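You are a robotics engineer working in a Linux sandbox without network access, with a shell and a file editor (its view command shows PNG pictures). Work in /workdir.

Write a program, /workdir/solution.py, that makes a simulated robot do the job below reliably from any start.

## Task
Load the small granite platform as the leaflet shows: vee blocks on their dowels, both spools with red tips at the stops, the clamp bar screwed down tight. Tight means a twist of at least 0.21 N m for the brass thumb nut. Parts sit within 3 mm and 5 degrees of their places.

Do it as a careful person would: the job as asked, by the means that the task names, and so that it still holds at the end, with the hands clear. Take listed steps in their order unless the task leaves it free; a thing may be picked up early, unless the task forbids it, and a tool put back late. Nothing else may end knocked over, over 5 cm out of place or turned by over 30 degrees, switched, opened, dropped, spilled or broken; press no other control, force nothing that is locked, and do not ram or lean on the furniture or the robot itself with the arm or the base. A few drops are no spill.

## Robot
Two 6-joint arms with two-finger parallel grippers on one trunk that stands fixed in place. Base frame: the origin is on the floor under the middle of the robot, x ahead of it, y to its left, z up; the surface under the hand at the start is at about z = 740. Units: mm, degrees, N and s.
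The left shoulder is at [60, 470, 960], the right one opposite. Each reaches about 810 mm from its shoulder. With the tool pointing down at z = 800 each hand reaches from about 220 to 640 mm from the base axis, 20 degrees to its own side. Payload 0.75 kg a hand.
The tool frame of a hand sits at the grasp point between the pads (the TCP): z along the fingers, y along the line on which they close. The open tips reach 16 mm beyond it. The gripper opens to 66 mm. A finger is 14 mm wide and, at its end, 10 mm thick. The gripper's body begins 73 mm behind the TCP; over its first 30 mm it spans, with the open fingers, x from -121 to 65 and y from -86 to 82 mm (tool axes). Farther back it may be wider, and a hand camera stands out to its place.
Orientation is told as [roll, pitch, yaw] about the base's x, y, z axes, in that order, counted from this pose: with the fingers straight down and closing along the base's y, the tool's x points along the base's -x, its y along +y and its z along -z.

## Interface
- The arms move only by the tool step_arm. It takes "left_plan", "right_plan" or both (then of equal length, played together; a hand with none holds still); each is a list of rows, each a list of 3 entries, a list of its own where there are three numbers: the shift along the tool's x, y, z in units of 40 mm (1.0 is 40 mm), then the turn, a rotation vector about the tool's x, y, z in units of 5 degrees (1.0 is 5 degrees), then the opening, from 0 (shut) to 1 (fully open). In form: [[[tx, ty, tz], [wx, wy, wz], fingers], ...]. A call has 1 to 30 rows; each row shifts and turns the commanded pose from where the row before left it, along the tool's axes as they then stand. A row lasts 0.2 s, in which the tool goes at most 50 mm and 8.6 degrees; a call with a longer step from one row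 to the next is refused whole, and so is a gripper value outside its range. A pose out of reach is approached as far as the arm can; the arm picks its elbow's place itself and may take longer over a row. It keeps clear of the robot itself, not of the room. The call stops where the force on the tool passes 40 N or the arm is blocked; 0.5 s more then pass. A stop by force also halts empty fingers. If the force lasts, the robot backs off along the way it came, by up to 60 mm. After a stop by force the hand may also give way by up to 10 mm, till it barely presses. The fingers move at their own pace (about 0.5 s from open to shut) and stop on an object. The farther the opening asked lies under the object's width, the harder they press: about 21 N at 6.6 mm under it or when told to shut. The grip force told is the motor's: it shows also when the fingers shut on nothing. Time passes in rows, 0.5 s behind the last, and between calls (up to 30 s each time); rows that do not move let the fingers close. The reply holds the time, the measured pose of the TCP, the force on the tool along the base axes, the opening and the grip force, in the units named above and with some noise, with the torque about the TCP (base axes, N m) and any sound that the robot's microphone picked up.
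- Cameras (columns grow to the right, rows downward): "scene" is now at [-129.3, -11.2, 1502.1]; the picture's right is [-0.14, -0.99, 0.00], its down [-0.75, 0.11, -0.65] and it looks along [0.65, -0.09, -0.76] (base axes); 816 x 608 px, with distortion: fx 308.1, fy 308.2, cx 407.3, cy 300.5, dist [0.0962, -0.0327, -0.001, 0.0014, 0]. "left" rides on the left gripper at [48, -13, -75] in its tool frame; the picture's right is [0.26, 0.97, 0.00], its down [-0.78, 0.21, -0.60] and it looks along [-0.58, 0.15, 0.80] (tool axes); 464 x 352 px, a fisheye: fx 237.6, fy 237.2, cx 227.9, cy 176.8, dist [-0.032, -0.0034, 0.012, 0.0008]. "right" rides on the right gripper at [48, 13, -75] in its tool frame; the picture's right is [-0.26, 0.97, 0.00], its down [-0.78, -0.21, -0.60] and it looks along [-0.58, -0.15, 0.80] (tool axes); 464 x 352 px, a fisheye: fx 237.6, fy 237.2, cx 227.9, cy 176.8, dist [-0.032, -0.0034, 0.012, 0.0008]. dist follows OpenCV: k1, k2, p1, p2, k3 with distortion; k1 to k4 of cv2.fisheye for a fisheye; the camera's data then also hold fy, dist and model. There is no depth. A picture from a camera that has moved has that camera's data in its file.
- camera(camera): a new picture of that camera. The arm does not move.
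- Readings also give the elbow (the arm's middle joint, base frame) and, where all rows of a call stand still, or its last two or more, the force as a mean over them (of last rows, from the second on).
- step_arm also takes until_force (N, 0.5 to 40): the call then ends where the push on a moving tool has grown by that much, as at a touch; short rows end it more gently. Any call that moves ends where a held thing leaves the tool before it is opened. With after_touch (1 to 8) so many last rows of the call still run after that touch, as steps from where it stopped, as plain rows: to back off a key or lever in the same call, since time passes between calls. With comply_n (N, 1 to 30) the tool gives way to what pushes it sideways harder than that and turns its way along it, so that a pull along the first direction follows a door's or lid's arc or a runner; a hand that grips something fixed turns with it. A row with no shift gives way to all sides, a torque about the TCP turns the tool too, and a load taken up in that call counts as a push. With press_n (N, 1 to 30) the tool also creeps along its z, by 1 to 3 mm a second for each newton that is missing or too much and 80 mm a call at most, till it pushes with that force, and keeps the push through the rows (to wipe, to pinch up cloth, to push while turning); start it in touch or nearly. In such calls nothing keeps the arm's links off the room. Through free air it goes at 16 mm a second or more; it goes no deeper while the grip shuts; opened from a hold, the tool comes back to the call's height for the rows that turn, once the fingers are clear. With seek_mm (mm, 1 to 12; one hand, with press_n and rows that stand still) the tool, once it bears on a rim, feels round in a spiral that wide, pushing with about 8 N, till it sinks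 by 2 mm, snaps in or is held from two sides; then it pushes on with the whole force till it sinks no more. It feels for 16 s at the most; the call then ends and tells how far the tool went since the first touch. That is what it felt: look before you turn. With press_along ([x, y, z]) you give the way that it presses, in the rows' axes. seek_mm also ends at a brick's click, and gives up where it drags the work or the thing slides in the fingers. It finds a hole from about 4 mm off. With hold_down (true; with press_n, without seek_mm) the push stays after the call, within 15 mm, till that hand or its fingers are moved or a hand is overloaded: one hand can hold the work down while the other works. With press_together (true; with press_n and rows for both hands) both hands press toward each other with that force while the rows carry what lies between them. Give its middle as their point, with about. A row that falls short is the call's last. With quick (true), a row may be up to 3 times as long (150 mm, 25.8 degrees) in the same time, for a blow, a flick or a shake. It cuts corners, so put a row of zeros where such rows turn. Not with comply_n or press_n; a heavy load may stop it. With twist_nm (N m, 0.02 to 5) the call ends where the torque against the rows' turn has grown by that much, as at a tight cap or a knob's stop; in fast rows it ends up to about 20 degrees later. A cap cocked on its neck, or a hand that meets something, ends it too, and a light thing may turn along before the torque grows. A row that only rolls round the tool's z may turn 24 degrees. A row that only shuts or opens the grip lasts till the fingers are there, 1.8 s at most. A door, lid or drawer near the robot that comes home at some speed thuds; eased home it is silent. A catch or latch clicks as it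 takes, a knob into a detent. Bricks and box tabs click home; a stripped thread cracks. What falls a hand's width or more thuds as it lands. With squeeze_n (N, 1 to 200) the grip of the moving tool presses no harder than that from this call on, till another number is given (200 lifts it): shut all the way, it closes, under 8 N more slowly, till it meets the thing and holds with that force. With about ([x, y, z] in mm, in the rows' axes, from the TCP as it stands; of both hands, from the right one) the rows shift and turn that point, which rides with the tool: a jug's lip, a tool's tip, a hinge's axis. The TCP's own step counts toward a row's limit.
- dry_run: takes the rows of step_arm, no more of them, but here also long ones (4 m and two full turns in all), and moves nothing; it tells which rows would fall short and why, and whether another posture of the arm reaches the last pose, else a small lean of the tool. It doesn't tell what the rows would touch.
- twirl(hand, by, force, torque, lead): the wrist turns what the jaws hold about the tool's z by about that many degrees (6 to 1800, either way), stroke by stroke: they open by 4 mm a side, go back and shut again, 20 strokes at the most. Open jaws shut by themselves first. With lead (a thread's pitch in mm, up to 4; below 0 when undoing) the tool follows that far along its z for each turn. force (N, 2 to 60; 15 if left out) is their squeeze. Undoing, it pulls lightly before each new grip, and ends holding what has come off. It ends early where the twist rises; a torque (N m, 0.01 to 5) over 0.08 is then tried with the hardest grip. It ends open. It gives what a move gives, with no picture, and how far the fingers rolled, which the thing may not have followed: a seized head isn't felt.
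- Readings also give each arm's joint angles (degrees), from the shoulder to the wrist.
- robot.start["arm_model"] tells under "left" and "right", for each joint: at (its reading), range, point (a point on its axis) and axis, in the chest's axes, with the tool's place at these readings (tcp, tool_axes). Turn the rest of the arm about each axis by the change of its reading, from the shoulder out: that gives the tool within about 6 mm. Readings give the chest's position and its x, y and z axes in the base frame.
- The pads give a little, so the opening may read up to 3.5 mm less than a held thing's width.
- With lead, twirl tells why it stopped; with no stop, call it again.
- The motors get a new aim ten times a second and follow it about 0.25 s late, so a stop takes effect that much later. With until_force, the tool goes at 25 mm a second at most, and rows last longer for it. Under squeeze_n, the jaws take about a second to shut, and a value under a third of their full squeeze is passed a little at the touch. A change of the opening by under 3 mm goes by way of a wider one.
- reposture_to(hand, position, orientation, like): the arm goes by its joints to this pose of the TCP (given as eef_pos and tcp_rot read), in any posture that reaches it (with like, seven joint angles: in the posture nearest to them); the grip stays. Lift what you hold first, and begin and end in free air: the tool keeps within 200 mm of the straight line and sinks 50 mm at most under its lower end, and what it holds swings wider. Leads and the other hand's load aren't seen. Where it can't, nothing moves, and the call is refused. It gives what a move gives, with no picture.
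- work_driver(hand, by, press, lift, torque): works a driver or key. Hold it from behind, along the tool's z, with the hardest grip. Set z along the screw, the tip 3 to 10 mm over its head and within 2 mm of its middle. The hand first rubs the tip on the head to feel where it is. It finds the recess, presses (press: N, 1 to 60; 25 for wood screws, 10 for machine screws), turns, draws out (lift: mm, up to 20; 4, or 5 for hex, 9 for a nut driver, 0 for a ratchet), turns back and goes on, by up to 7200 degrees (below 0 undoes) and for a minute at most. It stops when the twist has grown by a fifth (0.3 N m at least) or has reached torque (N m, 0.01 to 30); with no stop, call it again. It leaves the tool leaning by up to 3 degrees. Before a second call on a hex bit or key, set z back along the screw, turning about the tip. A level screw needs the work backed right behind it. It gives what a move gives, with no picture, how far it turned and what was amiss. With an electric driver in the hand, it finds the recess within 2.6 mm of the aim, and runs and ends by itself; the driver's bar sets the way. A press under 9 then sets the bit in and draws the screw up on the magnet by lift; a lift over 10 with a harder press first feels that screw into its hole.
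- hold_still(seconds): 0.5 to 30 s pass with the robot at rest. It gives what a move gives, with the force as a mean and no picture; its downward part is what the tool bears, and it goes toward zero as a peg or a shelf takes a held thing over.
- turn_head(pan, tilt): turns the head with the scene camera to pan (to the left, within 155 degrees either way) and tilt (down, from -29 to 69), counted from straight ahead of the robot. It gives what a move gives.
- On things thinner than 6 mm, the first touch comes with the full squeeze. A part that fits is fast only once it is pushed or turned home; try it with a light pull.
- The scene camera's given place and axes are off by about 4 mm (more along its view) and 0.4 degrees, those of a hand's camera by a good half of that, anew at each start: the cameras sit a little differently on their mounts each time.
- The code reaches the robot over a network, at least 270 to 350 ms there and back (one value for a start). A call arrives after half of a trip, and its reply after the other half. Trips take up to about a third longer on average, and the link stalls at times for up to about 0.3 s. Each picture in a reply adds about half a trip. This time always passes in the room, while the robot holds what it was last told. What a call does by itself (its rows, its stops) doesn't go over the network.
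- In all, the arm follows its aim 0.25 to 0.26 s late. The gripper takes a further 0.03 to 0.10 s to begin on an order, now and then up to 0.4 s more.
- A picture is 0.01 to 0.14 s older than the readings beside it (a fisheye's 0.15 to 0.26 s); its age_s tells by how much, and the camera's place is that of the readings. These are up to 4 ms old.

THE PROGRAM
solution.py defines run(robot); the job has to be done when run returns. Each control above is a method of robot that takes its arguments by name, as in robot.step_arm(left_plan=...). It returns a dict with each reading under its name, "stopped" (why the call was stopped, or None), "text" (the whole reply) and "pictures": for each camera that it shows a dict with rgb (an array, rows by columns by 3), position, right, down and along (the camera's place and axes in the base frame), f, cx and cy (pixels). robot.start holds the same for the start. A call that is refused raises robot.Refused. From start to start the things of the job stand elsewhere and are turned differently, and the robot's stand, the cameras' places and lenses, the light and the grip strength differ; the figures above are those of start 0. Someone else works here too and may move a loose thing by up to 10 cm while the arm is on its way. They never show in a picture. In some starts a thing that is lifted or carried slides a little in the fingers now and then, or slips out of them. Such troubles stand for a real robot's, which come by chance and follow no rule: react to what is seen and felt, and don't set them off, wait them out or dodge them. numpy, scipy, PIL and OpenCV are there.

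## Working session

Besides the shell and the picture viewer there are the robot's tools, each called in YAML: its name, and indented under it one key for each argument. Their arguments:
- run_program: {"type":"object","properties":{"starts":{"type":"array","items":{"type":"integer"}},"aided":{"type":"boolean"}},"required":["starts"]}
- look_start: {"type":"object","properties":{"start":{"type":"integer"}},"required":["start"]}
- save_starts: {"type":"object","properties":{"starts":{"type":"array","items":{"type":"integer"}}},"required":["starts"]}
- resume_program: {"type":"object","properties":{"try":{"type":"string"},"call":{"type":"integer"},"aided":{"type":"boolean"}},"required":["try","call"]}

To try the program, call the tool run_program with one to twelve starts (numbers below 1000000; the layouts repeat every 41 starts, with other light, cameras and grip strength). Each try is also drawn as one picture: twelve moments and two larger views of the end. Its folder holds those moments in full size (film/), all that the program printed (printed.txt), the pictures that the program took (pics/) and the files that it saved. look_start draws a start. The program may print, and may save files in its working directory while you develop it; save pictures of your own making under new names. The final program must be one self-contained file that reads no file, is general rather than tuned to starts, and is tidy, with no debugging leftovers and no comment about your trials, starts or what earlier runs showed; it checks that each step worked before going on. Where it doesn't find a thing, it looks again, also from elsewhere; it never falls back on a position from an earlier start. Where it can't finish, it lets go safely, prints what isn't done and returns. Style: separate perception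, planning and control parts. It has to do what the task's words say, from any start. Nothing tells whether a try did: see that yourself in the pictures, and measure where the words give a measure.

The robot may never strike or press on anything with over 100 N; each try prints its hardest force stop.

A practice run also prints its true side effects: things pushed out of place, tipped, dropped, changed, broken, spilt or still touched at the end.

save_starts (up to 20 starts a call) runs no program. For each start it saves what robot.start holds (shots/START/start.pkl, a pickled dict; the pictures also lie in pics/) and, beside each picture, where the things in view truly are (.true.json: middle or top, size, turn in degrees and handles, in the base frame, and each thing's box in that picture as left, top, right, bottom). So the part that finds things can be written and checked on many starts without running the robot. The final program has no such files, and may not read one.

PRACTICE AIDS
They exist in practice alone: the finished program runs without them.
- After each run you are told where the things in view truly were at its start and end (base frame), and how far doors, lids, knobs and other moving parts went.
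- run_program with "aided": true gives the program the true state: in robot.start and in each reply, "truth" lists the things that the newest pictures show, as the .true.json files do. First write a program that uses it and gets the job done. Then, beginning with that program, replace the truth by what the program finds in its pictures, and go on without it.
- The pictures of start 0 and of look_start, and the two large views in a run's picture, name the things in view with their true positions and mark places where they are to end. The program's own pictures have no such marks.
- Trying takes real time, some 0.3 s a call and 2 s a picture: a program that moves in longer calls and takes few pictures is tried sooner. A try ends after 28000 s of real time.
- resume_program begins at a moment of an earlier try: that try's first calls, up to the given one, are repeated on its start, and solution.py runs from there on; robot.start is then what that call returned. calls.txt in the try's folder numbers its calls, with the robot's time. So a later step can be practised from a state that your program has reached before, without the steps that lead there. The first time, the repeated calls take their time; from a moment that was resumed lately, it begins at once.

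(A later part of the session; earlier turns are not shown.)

```bash
cd /workdir; cat src/a_geometry.py src/c_planning.py
```

```text
"""Load the granite platform: four vee blocks, two spools, the clamp bar and two thumb nuts.

Units are mm and radians unless a name says otherwise; poses are 4 x 4 matrices.
The file has five parts: models, perception, planning, control and the job itself.
"""
import heapq

import cv2
import numpy as np
from scipy.spatial import ConvexHull
from scipy.spatial.transform import Rotation

inv = np.linalg.inv
norm = np.linalg.norm
rad = np.radians
deg = np.degrees


class Setback(Exception):
    """A step did not work out; the job looks again and plans anew."""


# ======================================================================================
# Models: poses, the shapes of the things, the arm
# ======================================================================================

def frame(rotation=None, position=(0, 0, 0)):
    pose = np.eye(4)
    if rotation is not None:
        pose[:3, :3] = rotation
    pose[:3, 3] = position
    return pose


def shift(*position):
    return frame(None, np.ravel(position))


def turn(axis, angle):
    """The pose that turns about the x, y or z axis (0, 1, 2)."""
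    i, j = (axis + 1) % 3, (axis + 2) % 3
    pose = np.eye(4)
    pose[i, i] = pose[j, j] = np.cos(angle)
    pose[j, i] = np.sin(angle)
    pose[i, j] = -pose[j, i]
    return pose


def twist(vector):
    """The pose with a shift (first three numbers) and a rotation vector (last three)."""
    return frame(Rotation.from_rotvec(vector[3:]).as_matrix(), vector[:3])


def untwist(pose):
    return np.r_[pose[:3, 3], Rotation.from_matrix(pose[:3, :3]).as_rotvec()]


def carry(pose, points):
    return np.asarray(points, float) @ pose[:3, :3].T + pose[:3, 3]


def unit(vectors):
    return vectors / np.maximum(norm(vectors, axis=-1, keepdims=True), 1e-12)


def least_turn(a, b):
    """The smallest rotation that takes direction a to direction b."""
    axis = np.cross(a, b)
    return twist(np.r_[0, 0, 0, unit(axis) * np.arctan2(norm(axis), np.dot(a, b))])


def turned_about(pose, rotation, point):
    return shift(point) @ rotation @ shift(-np.asarray(point)) @ pose


def between(a, b, count):
    """Poses on the straight way from a (left out) to b."""
    step = untwist(inv(a) @ b)
    return [a @ twist(step * k / count) for k in range(1, count + 1)]


def box(x0, x1, y0, y1, z0, z1):
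    return np.array([(x, y, z) for x in (x0, x1) for y in (y0, y1) for z in (z0, z1)], float)


def cylinder(x, y, radius, z0, z1, sides=20):
    angles = np.arange(sides) * 2 * np.pi / sides
    return np.array([(x + radius * np.cos(a), y + radius * np.sin(a), z) for z in (z0, z1) for a in angles])


class Solid:
    """A convex piece of one paint."""

    def __init__(self, corners, paint):
        self.corners, self.paint = np.asarray(corners, float), paint
        hull = ConvexHull(self.corners)
        _, first, face = np.unique(hull.equations.round(5) + 0.0, axis=0, return_index=True, return_inverse=True)
        face = face.ravel()
        self.planes = hull.equations[first]
        self.edges = np.array([(tri[(k + 1) % 3], tri[(k + 2) % 3], face[i], face[near[k]])
                               for i, (tri, near) in enumerate(zip(hull.simplices, hull.neighbors))
                               for k in range(3) if face[i] < face[near[k]]])
        self.middle = self.corners.mean(0)
        self.radius = norm(self.corners - self.middle, axis=1).max()


class Shape:
    """A rigid thing made of convex pieces."""

    def __init__(self, pieces):
        self.solids = [Solid(corners, paint) for corners, paint in pieces]
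        self.corners = np.concatenate([s.corners for s in self.solids])
        self.ends = np.concatenate([s.corners[s.edges[:, :2]] for s in self.solids])
        self.faces = np.concatenate([s.planes[s.edges[:, 2:]] for s in self.solids])
        owner = np.concatenate([[i] * len(s.edges) for i, s in enumerate(self.solids)])
        self.inside = np.array([s.middle for s in self.solids])[owner]
        self.paints = np.array([s.paint for s in self.solids])[owner]


TABLE_Z = 740.0
PLATE_Z = TABLE_Z + 68      # the platform's frame lies in the middle of the plate's top
POCKET_Z = TABLE_Z + 13     # the floor of the pallet's pockets
SLOT = 38.0                 # the vee blocks stand this far from the middle, along x and y
DOWEL_TOP = 14.0
STUD_Y, POST_TOP, STUD_TOP = 88.0, 46.5, 72.0
STOP_X = 52.0
SPOOL_AXIS_Z = 32.0
BAR_TOP = 58.2


def platform_shape():
    pieces = [(box(-89.5, 89.5, -149.5, 149.5, -61.5, -13), 'granite'),
              (box(-67.5, 67.5, -114.8, 114.8, -13, -0.2), 'side'),
              (box(-67.5, 67.5, -114.8, 114.8, -0.2, 0), 'plate')]
    for b in (-1, 1):
        pieces += [(cylinder(0, b * STUD_Y, 7.9, 0, POST_TOP), 'post'),
                   (cylinder(0, b * STUD_Y, 3.9, POST_TOP, STUD_TOP - 0.3, 12), 'stud'),
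                   (box(STOP_X + 0.3, 63.3, b * SLOT - 5.7, b * SLOT + 5.7, 0, 34.3), 'black')]
        for a in (-1, 1):
            pieces.append((cylinder(a * 55.9, b * 102.9, 4.3, 0, 2.7, 10), 'black'))
            pieces += [(cylinder(a * SLOT, b * (SLOT + d), 2.9, 0, 11.5, 8), 'dowel') for d in (-22, 22)]
    return Shape(pieces)


def vee_shape():
    """Long side along x, origin in the middle of the underside."""
    pieces = [(box(-29, 29, -9, 9, 0, 9.8), 'blue')]
    for s in (-1, 1):
        horn = [(0, 5), (16, 5), (16, 29.7), (13.2, 29.7), (0, 16.5)]
        pieces += [([(s * x, y, z) for x, z in horn for y in (-9, 9)], 'blue'),
                   (cylinder(s * 22, 0, 3.4, 9.8, 9.82, 12), 'hole')]
    return Shape(pieces)


def spool_shape():
    """Axis along z, red tip up, origin in the middle."""
    steps = [(-50, -24, 11, 'steel'), (-24, -12, 8, 'steel'), (-12, 12, 11, 'steel'),
             (12, 24, 8, 'red'), (24, 42, 11, 'steel'), (42, 50, 11, 'red')]
    return Shape([(cylinder(0, 0, r, z0, z1), paint) for z0, z1, r, paint in steps])


def bar_shape():
    """Long side along x, origin under the middle of the pad."""
    return Shape([(box(-99.7, 99.7, -10.8, 10.8, 3, 15), 'orange'), (box(-60, 60, -9, 9, 0, 3), 'pad')]
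                 + [(cylinder(s * STUD_Y, 0, 4.6, 15, 15.02, 14), 'hole') for s in (-1, 1)])


def nut_shape():
    """Axis along z, origin under the hub."""
    return Shape([(cylinder(0, 0, 14.8, 4.8, 17, 28), 'brass'), (cylinder(0, 0, 8, 0, 4.8), 'brass'),
                  (cylinder(0, 0, 4.3, 17, 17.02, 14), 'hole')])


def finger_pieces(grow=0.0):
    """The finger on the tool's +y side with the gripper shut."""
    g = grow
    tip = [(x, y, 15.4 + g) for x in (8.4 + g, -1.5 - g) for y in (-g, 1 + g)]
    tip += [(x, y, -38.6) for x in (19 + g, -20.8 - g) for y in (4.9 - g, 22 + g)]
    outline = [(19.5 + (8.7 + g) * np.cos(a), -50.5 + (8.7 + g) * np.sin(a)) for a in rad(np.arange(-90, 61, 30))]
    outline += [(19 + g, -38.6), (-20.8 - g, -38.6), (-26 - g, -53), (-23 - g, -59.5)]
    root = [(x, y, z) for x, z in outline for y in ((15.4 - z) * 0.09 - g, 24.7 + g)]
    return [np.array(tip), np.array(root), box(-20 - g, 20 + g, 7 - g, 24.7 + g, -76, -59.5)]


def finger_shapes(grow):
    return {s: Shape([(corners * [1, s, 1], 'finger') for corners in finger_pieces(grow)]) for s in (-1, 1)}


PLATFORM = platform_shape()
PALLET = Shape([(box(-75, 75, -35, 35, 0, 35), 'pallet')])
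LEAFLET = Shape([(box(0, 3, -210, 210, 0, 305), 'paper')])
LEAFLET_LEAN = rad(30)
FINGER_COVER = finger_shapes(1.0)
FULL_OPENING = 66.0
PAD = np.array([3.0, 0.0, 8.0])     # the middle between the pads, in the tool frame
TIP = np.array([3.4, 0.0, 15.4])    # the middle between the fingers' ends


class Kind:
    """A sort of loose part.

    `rests` are the turns in which it lies still, the most useful first; `twins` the turns that leave it the same.
    `bulk` lists boxes and (with a seventh entry) cylinders round it. Each of `pinches` is a place between the pads,
    how far behind the fingertips it is, the line on which they close, the width there and a cost.
    """

    def __init__(self, name, shape, paint, rests, twins, bulk, pinches):
        self.name, self.shape, self.paint, self.bulk = name, shape, paint, bulk
        self.twins, self.round = np.array(twins), len(twins) > 2
        self.middle = (shape.corners.min(0) + shape.corners.max(0)) / 2
        self.radius = norm(shape.corners - self.middle, axis=1).max()
        self.rests = [self.resting(rest) for rest in rests]
        grips = []
        for place, depth, line, width, cost in pinches:
            across = unit(np.cross(line, [0, 0, -1.0]))
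            square = frame(np.c_[across, line, np.cross(across, line)], place)
            grips += [(square @ turn(1, angle) @ shift([0, 0, depth] - TIP), width, cost)
                      for angle in rad(np.arange(0, 360, 5))]
        self.grips, self.widths, self.grip_costs = (np.array(column) for column in zip(*grips))

    def resting(self, rotation):
        """The part, turned, with its middle over the origin and its lowest point at z = 0."""
        x, y, _ = carry(rotation, self.middle)
        return shift(-x, -y, -carry(rotation, self.shape.corners)[:, 2].min()) @ rotation


def level(angle):
    return np.array([np.cos(angle), np.sin(angle), 0.0])


UPRIGHT, ON_SIDE, UPSIDE_DOWN = np.eye(4), turn(0, np.pi / 2), turn(0, np.pi)
HALF_TURNS = [turn(2, a) for a in (0, np.pi)]
ALL_TURNS = [turn(2, a) for a in rad(np.arange(0, 360, 15))]
VEE = Kind('vee block', vee_shape(), 'blue', [UPRIGHT, ON_SIDE, UPSIDE_DOWN], HALF_TURNS,
           [(-29, 29, -9, 9, 0, 10), (-16, 16, -9, 9, 0, 30)],
           [((0, 0, 24), 5, level(0), 32, 0.0), ((0, 0, 12), 6, level(np.pi / 2), 18, 0.3)]
           + [((0, 0, 23.5), 2.5, level(s * rad(a)), width, cost) for s in (-1, 1)
              for a, width, cost in ((20, 36.2, 2.2), (29.4, 36.7, 1.5), (40, 36.1, 2.2))])
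SPOOL = Kind('spool', spool_shape(), 'red', [turn(1, np.pi / 2), UPRIGHT, UPSIDE_DOWN], ALL_TURNS,
             [(-11, 11, -11, 11, -50, 50, True)],
             [((0, 0, z), 6.5, level(0), 22, abs(z) / 20) for z in (-7, 0, 7)])
BAR = Kind('clamp bar', bar_shape(), 'orange', [UPRIGHT, ON_SIDE, UPSIDE_DOWN], HALF_TURNS,
           [(-100, 100, -11, 11, 0, 15)],
           [((x, 0, 11), 6, level(np.pi / 2), 22, (x / 28) ** 2) for x in range(-50, 51, 10)])
NUT = Kind('thumb nut', nut_shape(), 'brass', [UPRIGHT, ON_SIDE, UPSIDE_DOWN], ALL_TURNS,
           [(-15, 15, -15, 15, 0, 17, True)], [((0, 0, 11), 4, level(0), 30, 0.0)])
KINDS = (VEE, SPOOL, BAR, NUT)


class Part:
    """A part, where it was last seen, and other poses that would have looked much the same."""

    def __init__(self, kind, pose, lookalikes=()):
        self.kind, self.pose, self.lookalikes = kind, pose, list(lookalikes)

    @property
    def middle(self):
        return carry(self.pose, self.kind.middle)


class Seat:
    """Where a part belongs on the platform; `rise` is how far above it the part is clear of its pins."""

    def __init__(self, name, kind, pose, rise):
        self.name, self.kind, self.pose, self.rise = name, kind, pose, rise


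SIDES = {'left': 1, 'right': -1}
SEATS = ([Seat(f'{row} {side} vee block', VEE, shift(x, s * SLOT, 0) @ turn(2, np.pi / 2), DOWEL_TOP)
          for row, x in (('far', SLOT), ('near', -SLOT)) for side, s in SIDES.items()]
         + [Seat(f'{side} spool', SPOOL, shift(STOP_X - 50, s * SLOT, SPOOL_AXIS_Z) @ turn(1, np.pi / 2), 14.0)
            for side, s in SIDES.items()]
         + [Seat('clamp bar', BAR, shift(0, 0, BAR_TOP - 15) @ turn(2, np.pi / 2), STUD_TOP - BAR_TOP + 12)]
         + [Seat(f'{side} thumb nut', NUT, shift(0, s * STUD_Y, BAR_TOP), STUD_TOP - BAR_TOP)
            for side, s in SIDES.items()])


class Room:
    """What stands where. All poses are in the base frame as the scene camera first had it."""

    def __init__(self, platform, leaflet):
        self.platform, self.leaflet, self.pallet = platform, leaflet, None
        self.loose, self.seated = [], {}

    def parts(self, without=None):
        return [part for part in self.loose + list(self.seated.values()) if part is not without]

    def bodies(self, camera, without=None, platform=True):
        """The things' shapes with their poses in a camera's frame."""
        things = [(part.kind.shape, part.pose) for part in self.parts(without)]
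        things += [(PLATFORM, self.platform)] * platform + [(PALLET, self.pallet)] * (self.pallet is not None)
        return [(shape, inv(camera) @ pose) for shape, pose in things]

    def in_work_area(self, point):
        """Whether a point is on this job's part of the table and in front of the leaflet."""
        x, y, _ = carry(inv(self.platform), point)
        depth, across, _ = carry(inv(self.leaflet), [point[0], point[1], TABLE_Z])
        return -340 < x < 260 and abs(y) < 600 and (depth < 0 or abs(across) > 230)

    def floors(self, point, slack):
        """The heights of the level faces on which a part near a point may stand."""
        x, y, _ = np.abs(carry(inv(self.platform), point))
        on_slab, on_plate = max(x - 90, y - 150), max(x - 68, y - 115)
        return ([TABLE_Z] * int(on_slab > -slack) + [PLATE_Z] * int(on_plate < slack)
                + [PLATE_Z - 12] * int(on_slab < slack and on_plate > -slack))


class Kinematics:
    """One arm; the joints are waist, shoulder, elbow, forearm roll, wrist pitch and tool roll."""

    UPPER, CRANK, FORE, HAND = 300.0, 60.0, 300.0, 199.7
    LOW, HIGH = rad([-170, -95, 12, -168, 12, -168]), rad([170, 68.5, 160, 168, 118, 168])

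    def __init__(self, side):
        self.sign = 1 if side == 'right' else -1
        self.shoulder = np.array([60.0, -470.0 * self.sign, 960.0])

    def from_reading(self, angles):
        s = self.sign
        return rad(np.array(angles, float)[[0, 1, 3, 4, 5, 6]]) * [s, 1, 1, s, 1, s]

    def chain(self, q):
        """The tool's pose, and a point and the direction of each joint's axis."""
        waist = shift(self.shoulder) @ turn(2, q[0])
        elbow = waist @ turn(1, q[1]) @ shift(self.CRANK, 0, self.UPPER) @ turn(1, q[2])
        wrist = elbow @ shift(0, 0, self.FORE) @ turn(2, q[3])
        tool = wrist @ turn(1, q[4]) @ turn(2, q[5]) @ shift(0, 0, self.HAND)
        points = np.array([waist[:3, 3]] * 2 + [elbow[:3, 3]] + [wrist[:3, 3]] * 3)
        axes = np.array([waist[:3, 2], waist[:3, 1], waist[:3, 1], elbow[:3, 2], wrist[:3, 1], tool[:3, 2]])
        return tool, points, axes

    def pose(self, q):
        return self.chain(q)[0]

    def jacobian(self, q):
        """The tool's shift and turn, in its own axes, for each joint."""
        tool, points, axes = self.chain(q)
        return np.c_[np.cross(axes, tool[:3, 3] - points) @ tool[:3, :3], axes @ tool[:3, :3]].T

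    def load(self, q, payload=0.0):
        """The torque of gravity on each joint in N m."""
        tool, points, axes = self.chain(q)
        elbow, wrist = points[2], points[3]
        masses = [(0.8, (points[1] + 2 * elbow) / 3, 2), (0.32, (2 * elbow + wrist) / 3, 3),
                  (0.41, 0.15 * elbow + 0.85 * wrist, 4), (0.12, wrist + 45 * tool[:3, 2], 5),
< truncated lines 346-355 >
...asarray(poses)
        wrist = poses[..., :3, 3] - self.HAND * poses[..., :3, 2] - self.shoulder
        upper, crank = np.hypot(self.UPPER, self.CRANK), np.arctan2(self.CRANK, self.UPPER)
        span = norm(wrist, axis=-1)
        bend = np.arccos(np.clip((span ** 2 - upper ** 2 - self.FORE ** 2) / (2 * upper * self.FORE), -1, 1))
        waist = np.arctan2(wrist[..., 1], wrist[..., 0])
        lift = (np.arctan2(np.hypot(wrist[..., 0], wrist[..., 1]), wrist[..., 2])
                - np.arctan2(self.FORE * np.sin(bend), upper + self.FORE * np.cos(bend)))
        cw, sw, cf, sf = np.cos(waist), np.sin(waist), np.cos(lift + bend), np.sin(lift + bend)
        forearm = np.stack([np.stack([cw * cf, sw * cf, -sf], -1), np.stack([-sw, cw, 0 * cw], -1),
                            np.stack([cw * sf, sw * sf, cf], -1)], -2)
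        m = forearm @ poses[..., :3, :3]
        q = np.stack([waist, lift - crank, bend + crank, np.arctan2(m[..., 1, 2], m[..., 0, 2]),
                      np.arccos(np.clip(m[..., 2, 2], -1, 1)), np.arctan2(m[..., 2, 1], -m[..., 2, 0])], -1)
        return q, upper + self.FORE - span

    def leeway(self, q):
        """How far the joints are from their limits."""
        return np.minimum(q - self.LOW, self.HIGH - q).min(-1)


# ======================================================================================
# Planning: obstacles, grips, ways of the arm
# ======================================================================================

def skin(corners, spacing):
    """Points all over a convex piece."""
    corners = np.asarray(corners, float)
    points = [corners]
    for a, b, c in corners[ConvexHull(corners).simplices]:
        n = int(2 * max(norm(a - b), norm(b - c), norm(c - a)) / spacing) + 1
        i, j = np.array([(i, j) for i in range(n + 1) for j in range(n + 1 - i)]).T[..., None] / n
        points.append(a + (b - a) * i + (c - a) * j)
    points = np.concatenate(points)
    _, first = np.unique((points / spacing).round(), axis=0, return_index=True)
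    return np.r_[corners, points[first]]


FINGER_SKIN = np.concatenate([skin(piece, spacing) for piece, spacing in zip(finger_pieces(), (4.5, 9, 12))])
BODY_SKIN = np.concatenate([skin(box(-22, 22, -86, 86, -103, -73), 11), skin(box(-121, -22, -24, 24, -135, -82), 11),
                            skin(box(-38, 38, -38, 38, -240, -103), 25)])
CAMERA_SKIN = skin([(x, y, z) for x, z in ((41, -80), (55, -70), (65, -84), (51, -95)) for y in (2, 26)], 7)


def hand_skin(side, opening):
    """Points on a hand in its tool frame, and the room to be left round each."""
    finger = FINGER_SKIN + [0, opening / 2, 0]
    points = np.concatenate([finger, finger * [1, -1, 1], BODY_SKIN, CAMERA_SKIN * [1, -SIDES[side], 1]])
    return points, np.interp(-points[:, 2], [-12, 20, 75, 130], [1.0, 1.8, 3, 7])


def part_skin(kind):
    return np.concatenate([skin(box(*bounds[:6]), 7) for bounds in kind.bulk])


class Obstacles:
    """Boxes and cylinders that the hands keep clear of."""

    def __init__(self, placed):
        self.placed = placed
        bounds = np.array([b[:6] for _, b in placed], float).reshape(-1, 3, 2)
        self.frames = np.array([inv(pose @ shift(b.mean(1))) for (pose, _), b in zip(placed, bounds)])
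        self.halves = (bounds[..., 1] - bounds[..., 0]) / 2
        self.round = np.array([len(b) > 6 for _, b in placed])

    @classmethod
    def of(cls, room, without=None):
        fixed = [(-2000, 2000, -2000, 2000, -400, -68), (-90, 90, -150, 150, -68, -12), (-68, 68, -115, 115, -12, 0)]
        for s in (-1, 1):
            y = s * STUD_Y
            fixed += [(-8, 8, y - 8, y + 8, 0, POST_TOP, True), (-4, 4, y - 4, y + 4, 0, STUD_TOP, True),
                      (STOP_X, 64, s * SLOT - 6, s * SLOT + 6, 0, 35)]
            fixed += [(x - 3, x + 3, s * d - 3, s * d + 3, 0, DOWEL_TOP, True) for x in (-SLOT, SLOT) for d in (16, 60)]
        placed = [(room.platform, bounds) for bounds in fixed] + [(room.leaflet, (-8, 60, -220, 220, -30, 315))]
        placed += [(room.pallet, (-78, 78, -38, 38, 0, 35))] * (room.pallet is not None)
        return cls(placed + [(part.pose, bounds) for part in room.parts(without) for bounds in part.kind.bulk])

    def plus(self, pose, bulk):
        return Obstacles(self.placed + [(pose, bounds) for bounds in bulk])

    def distances(self, points, which=slice(None)):
        frames, halves = self.frames[which], self.halves[which]
        local = np.abs(points @ frames[:, :3, :3].transpose(0, 2, 1) + frames[:, None, :3, 3])
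        round_ = self.round[which]
        local[round_, :, 0], local[round_, :, 1] = np.hypot(local[round_, :, 0], local[round_, :, 1]), 0
        out = local - halves[:, None]
        most = np.maximum(np.maximum(out[..., 0], out[..., 1]), out[..., 2])
        np.maximum(out, 0, out=out)
        return np.sqrt(np.einsum('ijk,ijk->ij', out, out)) + np.minimum(most, 0)

    def gaps(self, pose, points):
        """The room, up to 25 mm, round each of the points that ride on a pose."""
        points = carry(pose, points)
        near = self.distances(points[::25]).min(1) < 60
        return self.distances(points, near).min(0, initial=25.0)

    def clearance(self, pose, points, margins):
        return (self.gaps(pose, points) - margins).min()


def effort(calibration, tools):
    """How awkward tool poses are for an arm; infinite where it cannot take them."""
    q, left = calibration.joints(tools)
    tilt = deg(np.arccos(np.clip(-tools[..., 2, 2], -1, 1)))
    leeway = deg(calibration.model.leeway(q))
    cost = (tilt / 50) ** 2 + np.maximum(0, 2.5 - left / 13) ** 2 + np.maximum(0, 1.1 - leeway / 16) ** 2
    return np.where((left > 4) & (leeway > 2.5) & (tilt < 72), cost, np.inf)


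def backed_off(tool, distance):
    """The pose from which an empty hand comes in: back along the fingers and up."""
    return shift(unit(np.array([0, 0, 1.0]) - 1.5 * tool[:3, 2]) * distance) @ tool


class Station:
    """The ways in which one hand can grip a part at one pose, and lift it by `rise`.

    `gap` is the room on either side of the part between the open fingers.
    """

    def __init__(self, hand, kind, pose, rise, gap, obstacles, on_table=False):
        self.hand, self.kind, self.pose, self.rise, self.gap, self.obstacles = hand, kind, pose, rise, gap, obstacles
        twins = kind.twins
        if kind.round and abs(pose[2, 2]) < 0.9:
            pose = pose @ turn(2, np.arctan2(-pose[2, 0], pose[2, 1]))
            twins = twins[::12] if on_table else twins
        self.poses = pose @ twins
        self.tools = self.poses[:, None] @ kind.grips
        self.costs = np.full(self.tools.shape[:2], np.inf)
        down = self.tools[..., 2, 2] < -0.3
        tools = self.tools[down]
        self.costs[down] = (effort(hand.calibration, tools) + effort(hand.calibration, shift(0, 0, rise) @ tools)) / 2
        self.checked = np.zeros(self.costs.shape, bool)
        self.with_part = None

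    def confirm(self, grip):
        """Whether the cheapest way with this grip is known to be clear; if it is not known, it is checked."""
        way = self.costs[:, grip].argmin(), grip
        if self.checked[way]:
            return True
        self.checked[way] = True
        self.with_part = self.with_part or self.obstacles.plus(self.pose, self.kind.bulk)
        points, margins = hand_skin(self.hand.side, self.kind.widths[grip] + 2 * self.gap)
        tool, room = self.tools[way], 3.0
        for distance in (0, 12, 26, 45):
            room = min(room, (self.with_part.gaps(backed_off(tool, distance), points) / margins).min())
            if room < 1:
                break
        reachable = room >= 1 and np.isfinite(effort(self.hand.calibration, backed_off(tool, 45)))
        self.costs[way] += 0.4 * (3 - room) ** 2 if reachable else np.inf
        return False


class Leg:
    """One carry by one hand, from a station to another one."""

    def __init__(self, part, start, end, seat):
        self.part, self.start, self.end, self.seat, self.hand = part, start, end, seat, start.hand
        self.grip = 0

    def cost(self):
        costs = self.start.costs.min(0) + self.end.costs.min(0) + self.part.kind.grip_costs
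        self.grip = costs.argmin()
        return costs[self.grip]

    def confirm(self):
        return self.end.confirm(self.grip) and self.start.confirm(self.grip)

    def pose_at(self, station):
        return station.poses[station.costs[:, self.grip].argmin()]


def free_places(room, kind, obstacles, rests):
    """Poses on the open table at which a part may be laid down to be gripped anew."""
    x0, y0, _ = room.platform[:3, 3]
    spots = grid_of(x0 + np.arange(-235, 40, 30.0), y0 + np.arange(-360, 361, 30.0), TABLE_Z + 25)
    gaps = obstacles.distances(spots, slice(1, None)).min(0)
    spots, gaps = spots[gaps > 40], gaps[gaps > 40]
    chance, points, places = np.random.default_rng(len(spots)), part_skin(kind)[::3], []
    for k in chance.integers(len(spots), size=500 if len(spots) else 0):
        rest = rests[chance.integers(len(rests))]
        pose = shift(spots[k, 0], spots[k, 1], TABLE_Z) @ turn(2, chance.uniform(-np.pi, np.pi)) @ rest
        placed = carry(pose, points)
        gap = obstacles.distances(placed, slice(1, None)).min()
        if gap > 22 and placed[:, 0].min() > x0 - 275:
            rolls_off = abs(pose[1, 2]) if kind.round else 0.0
            places.append((pose, 25 / gap + 1.5 * rolls_off))
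    return places[:260]


def plan_carry(room, hands, parts, seat, shun=()):
    """The first leg of the easiest way to bring one of the parts to a seat, directly or by way of the table."""
    kind, target = seat.kind, room.platform @ seat.pose
    options, routes = [], []
    for part in parts:
        obstacles = Obstacles.of(room, without=part)
        rise = 30.0 if kind is SPOOL and abs(part.pose[2, 2]) > 0.9 else 15.0
        starts = [Station(hand, kind, part.pose, rise, 6.5, obstacles) for hand in hands]
        ends = [Station(hand, kind, target, seat.rise + 4, 3.5, obstacles) for hand in hands]
        for station in starts + ends:
            for hand, grip, cost in shun:
                station.costs[:, grip] += cost * (hand is station.hand)
        options += [(0.0, [Leg(part, start, end, seat)]) for start, end in zip(starts, ends)]
        routes.append((part, starts, ends))
    direct = cheapest(options)
    if direct is not None and direct.total < 2.5:
        return direct
    obstacles = Obstacles.of(room, without=parts[0] if len(parts) == 1 else None)
    for pose, cost in free_places(room, kind, obstacles, kind.rests[:1]):
        stops = [Station(hand, kind, pose, 15.0, 6.5, obstacles, True) for hand in hands]
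        options += [(1.0 + cost, [Leg(part, start, stops[i], None), Leg(part, stops[j], end, seat)])
                    for part, starts, ends in routes for i, start in enumerate(starts) for j, end in enumerate(ends)]
    return cheapest(options)


def cheapest(options):
    """The first leg of the cheapest option; an option's grips are checked for room only when it is in the lead."""
    queue = [(0.0, k) for k in range(len(options))]
    for _ in range(60000):
        if not queue:
            break
        bound, k = heapq.heappop(queue)
        extra, legs = options[k]
        cost = extra + sum(leg.cost() for leg in legs)
        if cost <= bound + 1e-9 and all(leg.confirm() for leg in legs[::-1]):
            legs[0].total = cost
            return legs[0]
        if np.isfinite(cost):
            heapq.heappush(queue, (cost, k))
    return None


def tool_pose(position, tilt=0.0, heading=0.0, roll=0.0):
    """The fingers point down, leaning by `tilt` toward `heading`."""
    return shift(position) @ turn(2, heading) @ turn(1, -tilt) @ turn(2, roll) @ turn(1, np.pi)


def plan_view(hand, obstacles, point, distance, heading=None, tilt=0.0):
    """A pose from which the hand's camera sees a point clear of the open fingers, as near as can be to a wish."""
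    model = hand.calibration.model
    outward = np.arctan2(*(point - model.shoulder)[1::-1])
    heading = outward if heading is None else heading
    spot = inv(hand.calibration.mount)[:3, 3] + distance * unit(np.array([-0.3, 0.15 * SIDES[hand.side], 1]))
    wishes = np.array([(t, outward + h, r) for t in rad(np.arange(0, 56, 8)) for h in rad(np.arange(-90, 91, 15))
                       for r in rad([-40, 0, 40])])
    tools = np.array([tool_pose(point, *wish) @ shift(-spot) for wish in wishes])
    costs = effort(hand.calibration, tools) + (wishes[:, 1] - heading) ** 2 + 4 * (wishes[:, 0] - tilt) ** 2
    costs += 0.3 * np.abs(wishes[:, 2])
    for k in np.argsort(costs)[:80]:
        if np.isfinite(costs[k]) and obstacles.clearance(tools[k], *hand_skin(hand.side, FULL_OPENING)) > 14:
            return tools[k]
    return None


def raised(calibration, q, height):
    """The joints with the tool lifted to a height, and drawn in as far as the arm's length calls for."""
    model, tool = calibration.model, calibration.tool(q)
    tool = shift(0, 0, max(height - tool[2, 3], 0)) @ tool
    wrist = carry(tool, [0, 0, -model.HAND]) - model.shoulder
    out = norm(wrist[:2])
    spare = np.sqrt(max(592 ** 2 - wrist[2] ** 2, 1)) - out
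    q = calibration.joints(shift(*(wrist[:2] / out * min(spare, 0)), 0) @ tool)[0]
    return np.clip(q, model.LOW + rad(3), model.HIGH - rad(3))


def way_room(calibration, obstacles, waypoints, points, margins):
    """By how much a way through joint waypoints keeps its distance; next to its ends less of it is asked."""
    tools = []
    for a, b in zip(waypoints, waypoints[1:]):
        count = int(np.abs((b - a) * [650, 650, 500, 250, 250, 130]).max() / 14) + 1
        tools += [calibration.tool(a + (b - a) * k / count) for k in range(count)]
    tools.append(calibration.tool(waypoints[-1]))
    rooms = np.array([obstacles.clearance(tool, points, margins) for tool in tools])
    gone = np.r_[0, np.cumsum(norm(np.diff([tool[:3, 3] for tool in tools], axis=0), axis=1))]
    asked = np.minimum(np.minimum(rooms[0] + 0.12 * gone, rooms[-1] + 0.12 * (gone[-1] - gone)) - 3, 14)
    return (rooms - asked).min()


def plan_way(hand, obstacles, start, goal, points, margins):
    """Joint waypoints from one posture to another, over the things in between."""
    calibration, best = hand.calibration, (-4.0, None)
    for height, via in ((0, 0), (850, 0), (915, 0), (975, 0), (930, 1), (1010, 1)):
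        ends = [[raised(calibration, q, height)] * int(calibration.tool(q)[2, 3] < height - 8) for q in (start, goal)]
        way = ends[0] + [hand.home] * via + ends[1] + [goal]
        room = way_room(calibration, obstacles, [start] + way, points, margins)
        if room >= 0:
            return way
        best = max(best, (room, way), key=lambda found: found[0])
    if best[1] is None:
        raise Setback(f'no clear way for the {hand.side} hand')
    return best[1]
```

```bash
cd /workdir; cat src/d_control.py src/e_skills.py src/f_job.py
```

```text
# ======================================================================================
# Control
# ======================================================================================

def note(*words):
    """Development trace."""


class Link:
    """The robot with its newest readings."""

    def __init__(self, robot):
        self.robot, self.readings = robot, dict(robot.start)

    def call(self, name, **arguments):
        try:
            reply = getattr(self.robot, name)(**arguments)
        except self.robot.Refused as refusal:
            raise Setback(f'{name} was refused: {refusal}') from None
        self.readings.update(reply)
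        return reply

    def picture(self, camera):
        return Picture(self.call('camera', camera=camera)['pictures'][camera])


class Arm:
    """Moves one arm along joint paths and makes up for the sag and friction of its joints."""

    SAG = rad([0, 0.19, 0.08, 0, 0.17, 0])          # for each N m of the arm's own weight
    GIVE = rad([1.0, 0.22, 0.25, 0.7, 1.2, 4.0])    # for each N m from outside

    def __init__(self, link, side):
        self.link, self.side, self.model = link, side, Kinematics(side)
        self.goal = self.q              # where the motors' aim takes the joints if nothing is in the way
        self.slack = np.zeros(6)        # how far the aim is ahead of that, within the joints' friction
        self.command = self.aim(self.goal, self.slack)
        self.fingers = FULL_OPENING

    def reading(self, name):
        return np.array(self.link.readings[f'{self.side}_{name}'], float)

    @property
    def read_pose(self):
        rotation = Rotation.from_euler('xyz', self.reading('tcp_rot'), degrees=True).as_matrix()
        return frame(rotation * [-1, 1, -1], self.reading('eef_pos'))

    @property
    def q(self):
        return self.model.solve(self.read_pose)[0]

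    @property
    def opening(self):
        return float(self.reading('opening'))

    def friction(self, q):
        """How far an aim has to be ahead before the joint slides."""
        return rad([0.15, 0.53, 0.4, 0.1, 0.21, 0.12] + np.abs(self.model.load(q)) * [0, 0.08, 0, 0, 0, 0])

    def aim(self, goal, ahead):
        return self.model.pose(goal + ahead - self.SAG * self.model.load(goal))

    def bend(self, goal, push):
        """How far the joints give way when the tool pushes with a force, given in N along the base's axes."""
        tool, points, axes = self.model.chain(goal)
        return self.GIVE * (np.cross(axes, tool[:3, 3] - points) @ push) / 1000

    def take_stock(self):
        """In free air: go on from the joints' readings, and put a part of what they are off down to the aim."""
        q = self.q
        off = untwist(inv(self.model.pose(self.goal)) @ self.read_pose)
        note('      stock', off[:3], deg(off[3:]), deg(q - self.goal))
        size = norm(off[:3]) / 5 + deg(norm(off[3:]))
        self.command = self.command @ twist(off * np.clip(0.2 + 0.3 * size, 0.35, 0.8))
        self.goal, self.slack = q, self.model.solve(self.command)[0] + self.SAG * self.model.load(q) - q

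    def play(self, goals, keenness=8.0, pushes=None, shakes=None, **options):
        """One row for each joint goal; tells why the robot stopped, if it did.

        With `pushes` the tool is to push on what it touches at each goal. With `shakes` the aims of the joints
        beyond the shoulder go to that share of their friction, so that they give way to small forces.
        """
        steps = []
        for k, goal in enumerate(goals):
            band = self.friction(goal)
            self.slack = np.clip(self.slack + np.clip(keenness * (goal - self.goal), -2 * band, 2 * band), -band, band)
            if shakes is not None:
                self.slack = band * np.where(np.arange(6) == 1, 1.0, shakes[k])
            a, b = self.command, self.aim(goal, self.slack + (0 if pushes is None else self.bend(goal, pushes[k])))
            self.goal, self.command, step = goal, b, untwist(inv(a) @ b)
            ways = [a] + between(a, b, int(max(norm(step[:3]) / 47, deg(norm(step[3:])) / 8.2)) + 1)
            steps += [untwist(inv(c) @ d) for c, d in zip(ways, ways[1:])]
        rows = [[(s[:3] / 40).tolist(), (deg(s[3:]) / 5).tolist(), float(self.fingers / FULL_OPENING)] for s in steps]
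        for k in range(0, len(rows), 30):
            stopped = self.link.call('step_arm', **{self.side + '_plan': rows[k:k + 30]}, **options)['stopped']
            if stopped:
                self.start_afresh()
                return stopped
        return None

    def start_afresh(self):
        """After a stop the robot's aim is the pose that it reads."""
        self.goal, self.slack, self.command = self.q, self.SAG * self.model.load(self.q), self.read_pose

    def follow(self, goal, pace, **options):
        """Go straight, in the joints, to a goal at about `pace` mm a row."""
        start = self.goal
        ways = [self.model.pose(start + (goal - start) * s) for s in np.linspace(0, 1, 7)]
        steps = np.array([untwist(inv(a) @ b) for a, b in zip(ways, ways[1:])])
        size = 6 * max(norm(steps[:, :3], axis=1).max(), 250 * norm(steps[:, 3:], axis=1).max())
        count = int(max(size, 200 * np.abs(goal - start).max()) / pace) + 1
        return self.play([start + (goal - start) * k / count for k in range(1, count + 1)], **options)

    def set_fingers(self, opening, **options):
        self.fingers = float(np.clip(opening, 0, FULL_OPENING))
        self.link.call('step_arm', **{self.side + '_plan': [[[0, 0, 0], [0, 0, 0], self.fingers / FULL_OPENING]]}, **options)

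    def close_on(self, width):
        """Shut the fingers, slowly where they meet a thing of about this width."""
        rows = [[[0, 0, 0], [0, 0, 0], max(opening, 0) / FULL_OPENING] for opening in (width + 2, width - 3, 0)]
        self.link.call('step_arm', **{self.side + '_plan': rows})
        self.fingers = 0.0


class Hand(Arm):
    """An arm with its camera, moving to true poses in the room."""

    def __init__(self, link, side):
        super().__init__(link, side)
        self.home = self.model.solve(tool_pose([320, 270 * SIDES[side], 1000]))[0]
        self.parking = self.model.solve(tool_pose([290, 430 * SIDES[side], 1010]))[0]
        self.room = self.calibration = None
        self.part = None                # the part between the fingers
        self.gripped = self.held = None     # its pose in the tool's frame when it was gripped, and as last seen

    @property
    def tool(self):
        return self.calibration.tool(self.q)

    def joints(self, tool, point=PAD):
        """The readings for a pose; at the end of its reach the tool leans outward a little, about a point."""
        pivot = carry(tool, point)
        axis = unit(np.cross(tool[:3, 2], pivot - self.model.shoulder))
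        for lean in rad(np.arange(0, 6.1, 0.5)):
            q, left = self.calibration.joints(turned_about(tool, twist(np.r_[0, 0, 0, axis * lean]), pivot))
            if left > 3 and self.model.leeway(q) > rad(-1):
                return q
        raise Setback(f'a pose is out of the {self.side} hand\'s reach')

    def look(self):
        return Sight(self.link.picture(self.side), self.calibration, self.opening + 2.0 * (self.part is not None),
                     self.room)

    def skin(self):
        points, margins = hand_skin(self.side, max(self.opening, self.fingers))
        if self.part is None:
            return points, margins
        load = carry(self.held, part_skin(self.part.kind))
        return np.r_[points, load], np.r_[margins, np.full(len(load), 2.0)]

    def free_move(self, goal, pace):
        self.take_stock()
        stopped = self.follow(goal, pace)
        if stopped:
            raise Setback(f'the {self.side} hand stopped: {stopped}')

    def travel(self, goal):
        """Go round the things in the room to a posture."""
        self.calibration.local = np.eye(4)
        way = plan_way(self, Obstacles.of(self.room), self.q, goal, *self.skin())
        for k, waypoint in enumerate(way):
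            near = norm(self.calibration.tool(waypoint)[:3, 3] - self.tool[:3, 3]) < 140 and k in (0, len(way) - 1)
            self.free_move(waypoint, 18 if near else 34 if self.part is None else 28)

    def park(self):
        if np.abs(self.q - self.parking).max() > rad(4):
            self.travel(self.parking)

    def miss(self, tool, point=PAD):
        """How far a point of the tool, and the tool's turn, are from where they are to be; in the tool's axes."""
        return untwist(shift(-np.asarray(point)) @ inv(self.tool) @ tool @ shift(point))

    def nudge(self, tool, point=PAD):
        """One short step in free air toward a pose; what is right already is left as it is."""
        self.take_stock()
        miss = self.miss(tool, point)
        if norm(miss[:3]) > 5 or norm(miss[3:]) > rad(3):
            stopped = self.follow(self.joints(tool, point), 8)
        else:
            slope = self.model.jacobian(self.goal)
            slope[:3] += np.cross(slope[3:].T, point).T
            weigh = np.kron(np.eye(2), self.tool[:3, :3]) * np.r_[1, 1, 0.4, [1 / rad(0.6)] * 3][:, None]
            slope, miss = weigh @ slope, weigh @ miss
            change = np.linalg.solve(slope.T @ slope + np.eye(6) / rad(2.0) ** 2, slope.T @ miss)
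            stopped = self.play([self.goal + change], keenness=25)
        if stopped:
            raise Setback(f'the {self.side} hand met something: {stopped}')

    def settle(self, tool, tolerance):
        """Come to rest at a pose in free air."""
        for attempt in range(4):
            miss = self.miss(tool)
            miss, turned = self.tool[:3, :3] @ miss[:3] * [1, 1, 0.6], deg(norm(miss[3:]))
            if norm(miss) < tolerance and turned < tolerance:
                return
            if attempt > 1 and norm(miss) > 5:
                raise Setback(f'the {self.side} hand does not get to its place')
            self.nudge(tool)

    def glide(self, tools, **options):
        """Pass through poses, one a row, going on from the last aim whatever the tool touches."""
        return self.play([self.joints(tool) for tool in tools], **options)


def get_ready(hand):
    """Park an empty hand and find how its camera sits on it."""
    first = Picture(hand.link.robot.start['pictures'][hand.side])
    told = inv(first.pose) @ hand.read_pose
    hand.free_move(hand.parking, 34)
    mounts = [find_mount(picture, picture.pose @ told, hand.opening) for picture in (first, hand.link.picture(hand.side))]
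    mounts = [mount for mount in mounts if mount is not None] or [told]
    hand.calibration = Calibration(hand.model, told, np.mean(mounts, axis=0))


def look_at(hand, point, distance, heading=None, tilt=0.0):
    """Take a picture of a point; None if there is no place to see it from."""
    tool = plan_view(hand, Obstacles.of(hand.room), point, distance, heading, tilt)
    if tool is None:
        return None
    hand.fingers = FULL_OPENING
    hand.travel(hand.joints(tool))
    return hand.look()


def calibrate(hand):
    middle = hand.room.platform[:3, 3]
    outward = np.arctan2(*(middle - hand.model.shoulder)[1::-1])
    for distance, swing, tilt in ((270, -35, 30), (260, 40, 40), (230, 0, 10)):
        sight = look_at(hand, middle, distance, outward + rad(swing), rad(tilt))
        found = sight is not None and sight.locate_hand()
        note('calibrate', hand.side, found, deg(hand.calibration.errors[:6]), hand.calibration.errors[6:12])
    if not hand.calibration.views:
        raise Setback(f'the {hand.side} hand does not see the platform')


def width_fits(hand, width):
    return width - 5.5 < hand.opening < width + 3


def pick(hand, leg):
    """Grip a part and lift it."""
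    part, kind, width = leg.part, leg.part.kind, leg.part.kind.widths[leg.grip]
    planned = leg.pose_at(leg.start)
    twin = inv(part.pose) @ planned
    grip = twin @ kind.grips[leg.grip]
    hand.travel(hand.joints(backed_off(part.pose @ grip, 45)))
    hand.set_fingers(width + 2 * leg.start.gap)
    for distance, spread in ((20, [4, 4, 3, 1, 1, 4]), (0, [2, 2, 2, 0.7, 0.7, 2])):
        fit = hand.look().measure(part, spread)
        moved = untwist(inv(part.pose) @ fit.pose)
        note('pick', kind.name, distance, 'share', round(fit.share, 2), fit.count, moved[:3], deg(moved[3:]), fit.doubt[:3])
        if fit.share < 0.55 or fit.count < 20:
            raise Setback(f'the {kind.name} is not where it was')
        part.pose = fit.pose
        hand.settle(backed_off(part.pose @ grip, distance), 2.0 if distance else 1.3)
    hand.held = inv(hand.tool) @ part.pose @ twin
    hand.held = shift(0, -carry(hand.held @ kind.grips[leg.grip], PAD)[1], 0) @ hand.held
    hand.gripped = hand.held
    hand.close_on(width)
    note('gripped', hand.opening, 'of', width, hand.reading('grasp_force'))
    if not width_fits(hand, width):
        raise Setback(f'the grip on the {kind.name} is not as planned')
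    hand.part = part
    hand.room.loose.remove(part)
    hand.free_move(hand.joints(shift(0, 0, leg.start.rise) @ hand.tool), 6)
    check_hold(hand)
    hand.gripped = hand.held


def check_hold(hand):
    """See how the part sits in the fingers; gives the picture."""
    sight = hand.look()
    held, slid = sight.measure_held(hand.part.kind, hand.gripped) if hand.opening > 8 else (None, True)
    if held is None:
        raise Setback(f'the {hand.part.kind.name} is not in the fingers')
    moved = untwist(shift(-PAD) @ held @ inv(hand.held) @ shift(PAD))
    note('  held', hand.opening, 'SLID' * slid, 'moved', moved[:3], deg(moved[3:]), 'F', hand.reading('ft_force'))
    hand.held, hand.gripped = held, held if slid else hand.gripped
    return sight


def locate_held(hand, lasting):
    """The held part's pose in the room, measured against the platform."""
    sight = check_hold(hand)
    if not sight.locate_hand(lasting):
        note('  platform not seen')
    return sight.tool @ hand.held


def let_go(hand, opening):
    """Open the fingers, draw back, and put the part on the list of loose ones."""
    part, tool = hand.part, hand.tool
    part.pose, hand.part = tool @ hand.held, None
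    hand.room.loose.append(part)
    hand.play([hand.q], shakes=[0])
    hand.set_fingers(opening)
    hand.glide([backed_off(tool, d) for d in (2, 5, 10, 18, 30, 45)])
    return part


def lay_down(hand, leg):
    """Set the held part on the table."""
    pose = leg.pose_at(leg.end)
    hand.travel(hand.joints(shift(0, 0, 22) @ pose @ inv(hand.held)))
    check_hold(hand)
    tool = pose @ inv(hand.held)
    hand.settle(shift(0, 0, 8) @ tool, 2.0)
    hand.take_stock()
    for z in np.arange(2, -14, -3):
        hand.glide([shift(0, 0, z + 1.5) @ tool, shift(0, 0, z) @ tool])
        note('  lower', z, round(hand.tool[2, 3] - tool[2, 3], 1), hand.reading('ft_force'))
        if hand.tool[2, 3] - tool[2, 3] > z + 3.5:
            break
    return let_go(hand, leg.part.kind.widths[leg.grip] + 2 * leg.end.gap)


def offset(pose, aim):
    """How far a pose is shifted and turned from an aim, in the room's axes."""
    return untwist(shift(-aim[:3, 3]) @ pose @ inv(aim) @ shift(aim[:3, 3]))


def line_up(hand, aim, tolerance, reach):
    """Bring the held part to a pose in free air, by sight; its points up to `reach` from its middle count."""
    for _ in range(5):
        hand.nudge(aim @ inv(hand.held), hand.held[:3, 3])
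        off = offset(locate_held(hand, True), aim)
        note('  line up', off[:3], deg(off[3:]))
        if norm(off[:2]) + 0.5 * reach * abs(off[5]) < tolerance and abs(off[2]) + reach * norm(off[3:5]) < 3.5:
            break


def seen_off(hand, pose):
    """How far the held part is from a pose, by sight, while it may be touching something."""
    local = hand.calibration.local
    off = offset(locate_held(hand, False), pose)
    hand.calibration.local = local
    note('  seen', off[:3], deg(off[3:]), hand.reading('ft_force'))
    return off


DOWN = np.array([0, 0, -1.0])
NUDGES = [(0, 0)] * 3 + [(1, 0), (-1, 0), (0, 1), (0, -1), (0, 0)]


def wiggle(hand, tool, radius, force):
    """Two turns round a pose, pushing down lightly."""
    angles = np.arange(16) * np.pi / 4
    hand.glide([shift(level(a) * radius * min(1, 0.4 + a / 6)) @ tool for a in angles], keenness=25,
               pushes=[DOWN * force * min(1, (k + 1) / 3) for k in range(len(angles))])


def thread_on(hand, pose, rise, reach):
    """Work the held part's holes over pins that end `rise` above its seat; gives the tool's pose at the seat."""
    for x, y in NUDGES:
        aim = shift(x, y, 0) @ pose
        line_up(hand, shift(0, 0, rise + 5) @ aim, 1.3, reach)
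        hand.take_stock()
        tool = aim @ inv(hand.held)
        hand.glide([shift(0, 0, rise + z) @ tool for z in (3, 1, -1)])
        for radius in (1.3, 2.0):
            wiggle(hand, shift(0, 0, rise - 1.5) @ tool, radius, 4)
            off = seen_off(hand, pose)
            if off[2] + reach * norm(off[3:5]) < rise - 3 and norm(off[:2]) < 2.5:
                return tool
            if norm(off[:2]) > 2:
                break
        hand.glide([shift(0, 0, z) @ tool for z in np.linspace(min(off[2], rise) + 2, rise + 7, 4)])
    raise Setback(f'the {hand.part.kind.name} does not go on')


def bring_over(hand, pose, height):
    """Carry the held part to a height above a pose on the platform."""
    hand.travel(hand.joints(shift(0, 0, height) @ pose @ inv(hand.held)))
    locate_held(hand, True)


def seat_on_pins(hand, leg):
    """Set a vee block on its dowels or the bar on its studs."""
    kind, pose, rise = leg.seat.kind, leg.pose_at(leg.end), leg.seat.rise
    bring_over(hand, pose, rise + 18)
    tool = thread_on(hand, pose, rise, 22 if kind is VEE else STUD_Y)
    for height in np.arange(rise - 12, 0, -10):
        wiggle(hand, shift(0, 0, height) @ tool, 0.6, 3)
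    hand.glide([shift(0, 0, z) @ tool for z in (1, 0, 0)], pushes=[DOWN * force for force in (3, 2, 1)])
    seen_off(hand, pose)
    return let_go(hand, kind.widths[leg.grip] + 2 * leg.end.gap)


def seat_spool(hand, leg):
    """Lay a spool in its vee blocks and slide it up to the stop."""
    pose, ahead = leg.pose_at(leg.end), hand.room.platform[:3, 0]
    short = shift(-4 * ahead) @ pose
    bring_over(hand, short, leg.seat.rise + 15)
    line_up(hand, shift(0, 0, 7) @ short, 1.8, 50)
    hand.take_stock()
    tool = pose @ inv(hand.held)
    hand.glide([shift(-4 * ahead) @ shift(0, 0, z) @ tool for z in (5, 3, 1.5, 0.5, 0)])
    seen_off(hand, pose)
    for force in (2, 4, 7):
        hand.glide([shift(x * ahead) @ tool for x in (-2, -1, 0, 1, 1)],
                   pushes=[(ahead * force + DOWN * 0.5) * share for share in (0, 0.3, 0.6, 1, 1)])
        if seen_off(hand, pose)[:3] @ ahead > -0.5:
            break
    return let_go(hand, SPOOL.widths[leg.grip] + 2 * leg.end.gap)


# ======================================================================================
# The job
# ======================================================================================

class Job:
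    def __init__(self, robot):
        self.link = Link(robot)
        self.hands = [Hand(self.link, side) for side in SIDES]
        self.room = None

    def set_up(self):
        for hand in self.hands:
            get_ready(hand)
        picture = self.link.picture('scene')
        platform = find_platform(picture)
        if platform is None:
            raise Setback('the platform is not in sight')
        self.room = Room(platform, find_leaflet(picture, platform))
        self.survey(picture)
        for hand in self.hands:
            hand.room = self.room
            calibrate(hand)
            hand.park()

    def survey(self, picture):
        room = self.room
        pallet = find_pallet(picture, room.platform)
        room.pallet, room.loose = room.pallet if pallet is None else pallet, []
        others = room.bodies(picture.pose)
        room.loose = [part for kind in KINDS for part in find_parts(picture, picture.pose, room, kind, others)]
        note('survey', [(p.kind.name, p.middle.round().tolist(), round(p.pose[2, 2])) for p in room.loose])

    def inspect(self, hand, part):
        """Look at a loose part from near by."""
        sight = look_at(hand, part.middle, 190)
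        self.room.loose.remove(part)
        others = sight.covers + self.room.bodies(sight.camera)
        found = find_parts(sight.picture, sight.camera, self.room, part.kind, others, part.middle)
        found = min(found, key=lambda p: norm(p.middle - part.middle))
        fit = sight.measure(found, [3, 3, 1, 0.5, 0.5, 4], [found.pose] + found.lookalikes)
        note('inspect', round(fit.share, 2), fit.count, found.middle - part.middle, fit.pose[2])
        found.pose = fit.pose
        self.room.loose.append(found)
        return found

    def fetch(self, seat):
        """Pick up a part for a seat, by way of the table if need be; gives the leg that ends at the seat."""
        parts = [part for part in self.room.loose if part.kind is seat.kind]
        for _ in range(3):
            leg = plan_carry(self.room, self.hands, parts, seat)
            hand = leg.hand
            self.use(hand)
            part = self.inspect(hand, leg.part)
            leg = plan_carry(self.room, self.hands, [part], seat)
            hand = leg.hand
            self.use(hand)
            note('leg', seat.name, hand.side, leg.grip // 72, leg.grip % 72 * 5, leg.seat is not None, round(leg.total, 1))
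            pick(hand, leg)
            if leg.seat:
                return leg
            parts = [lay_down(hand, leg)]

    def use(self, hand):
        for other in self.hands:
            if other is not hand:
                other.park()
```

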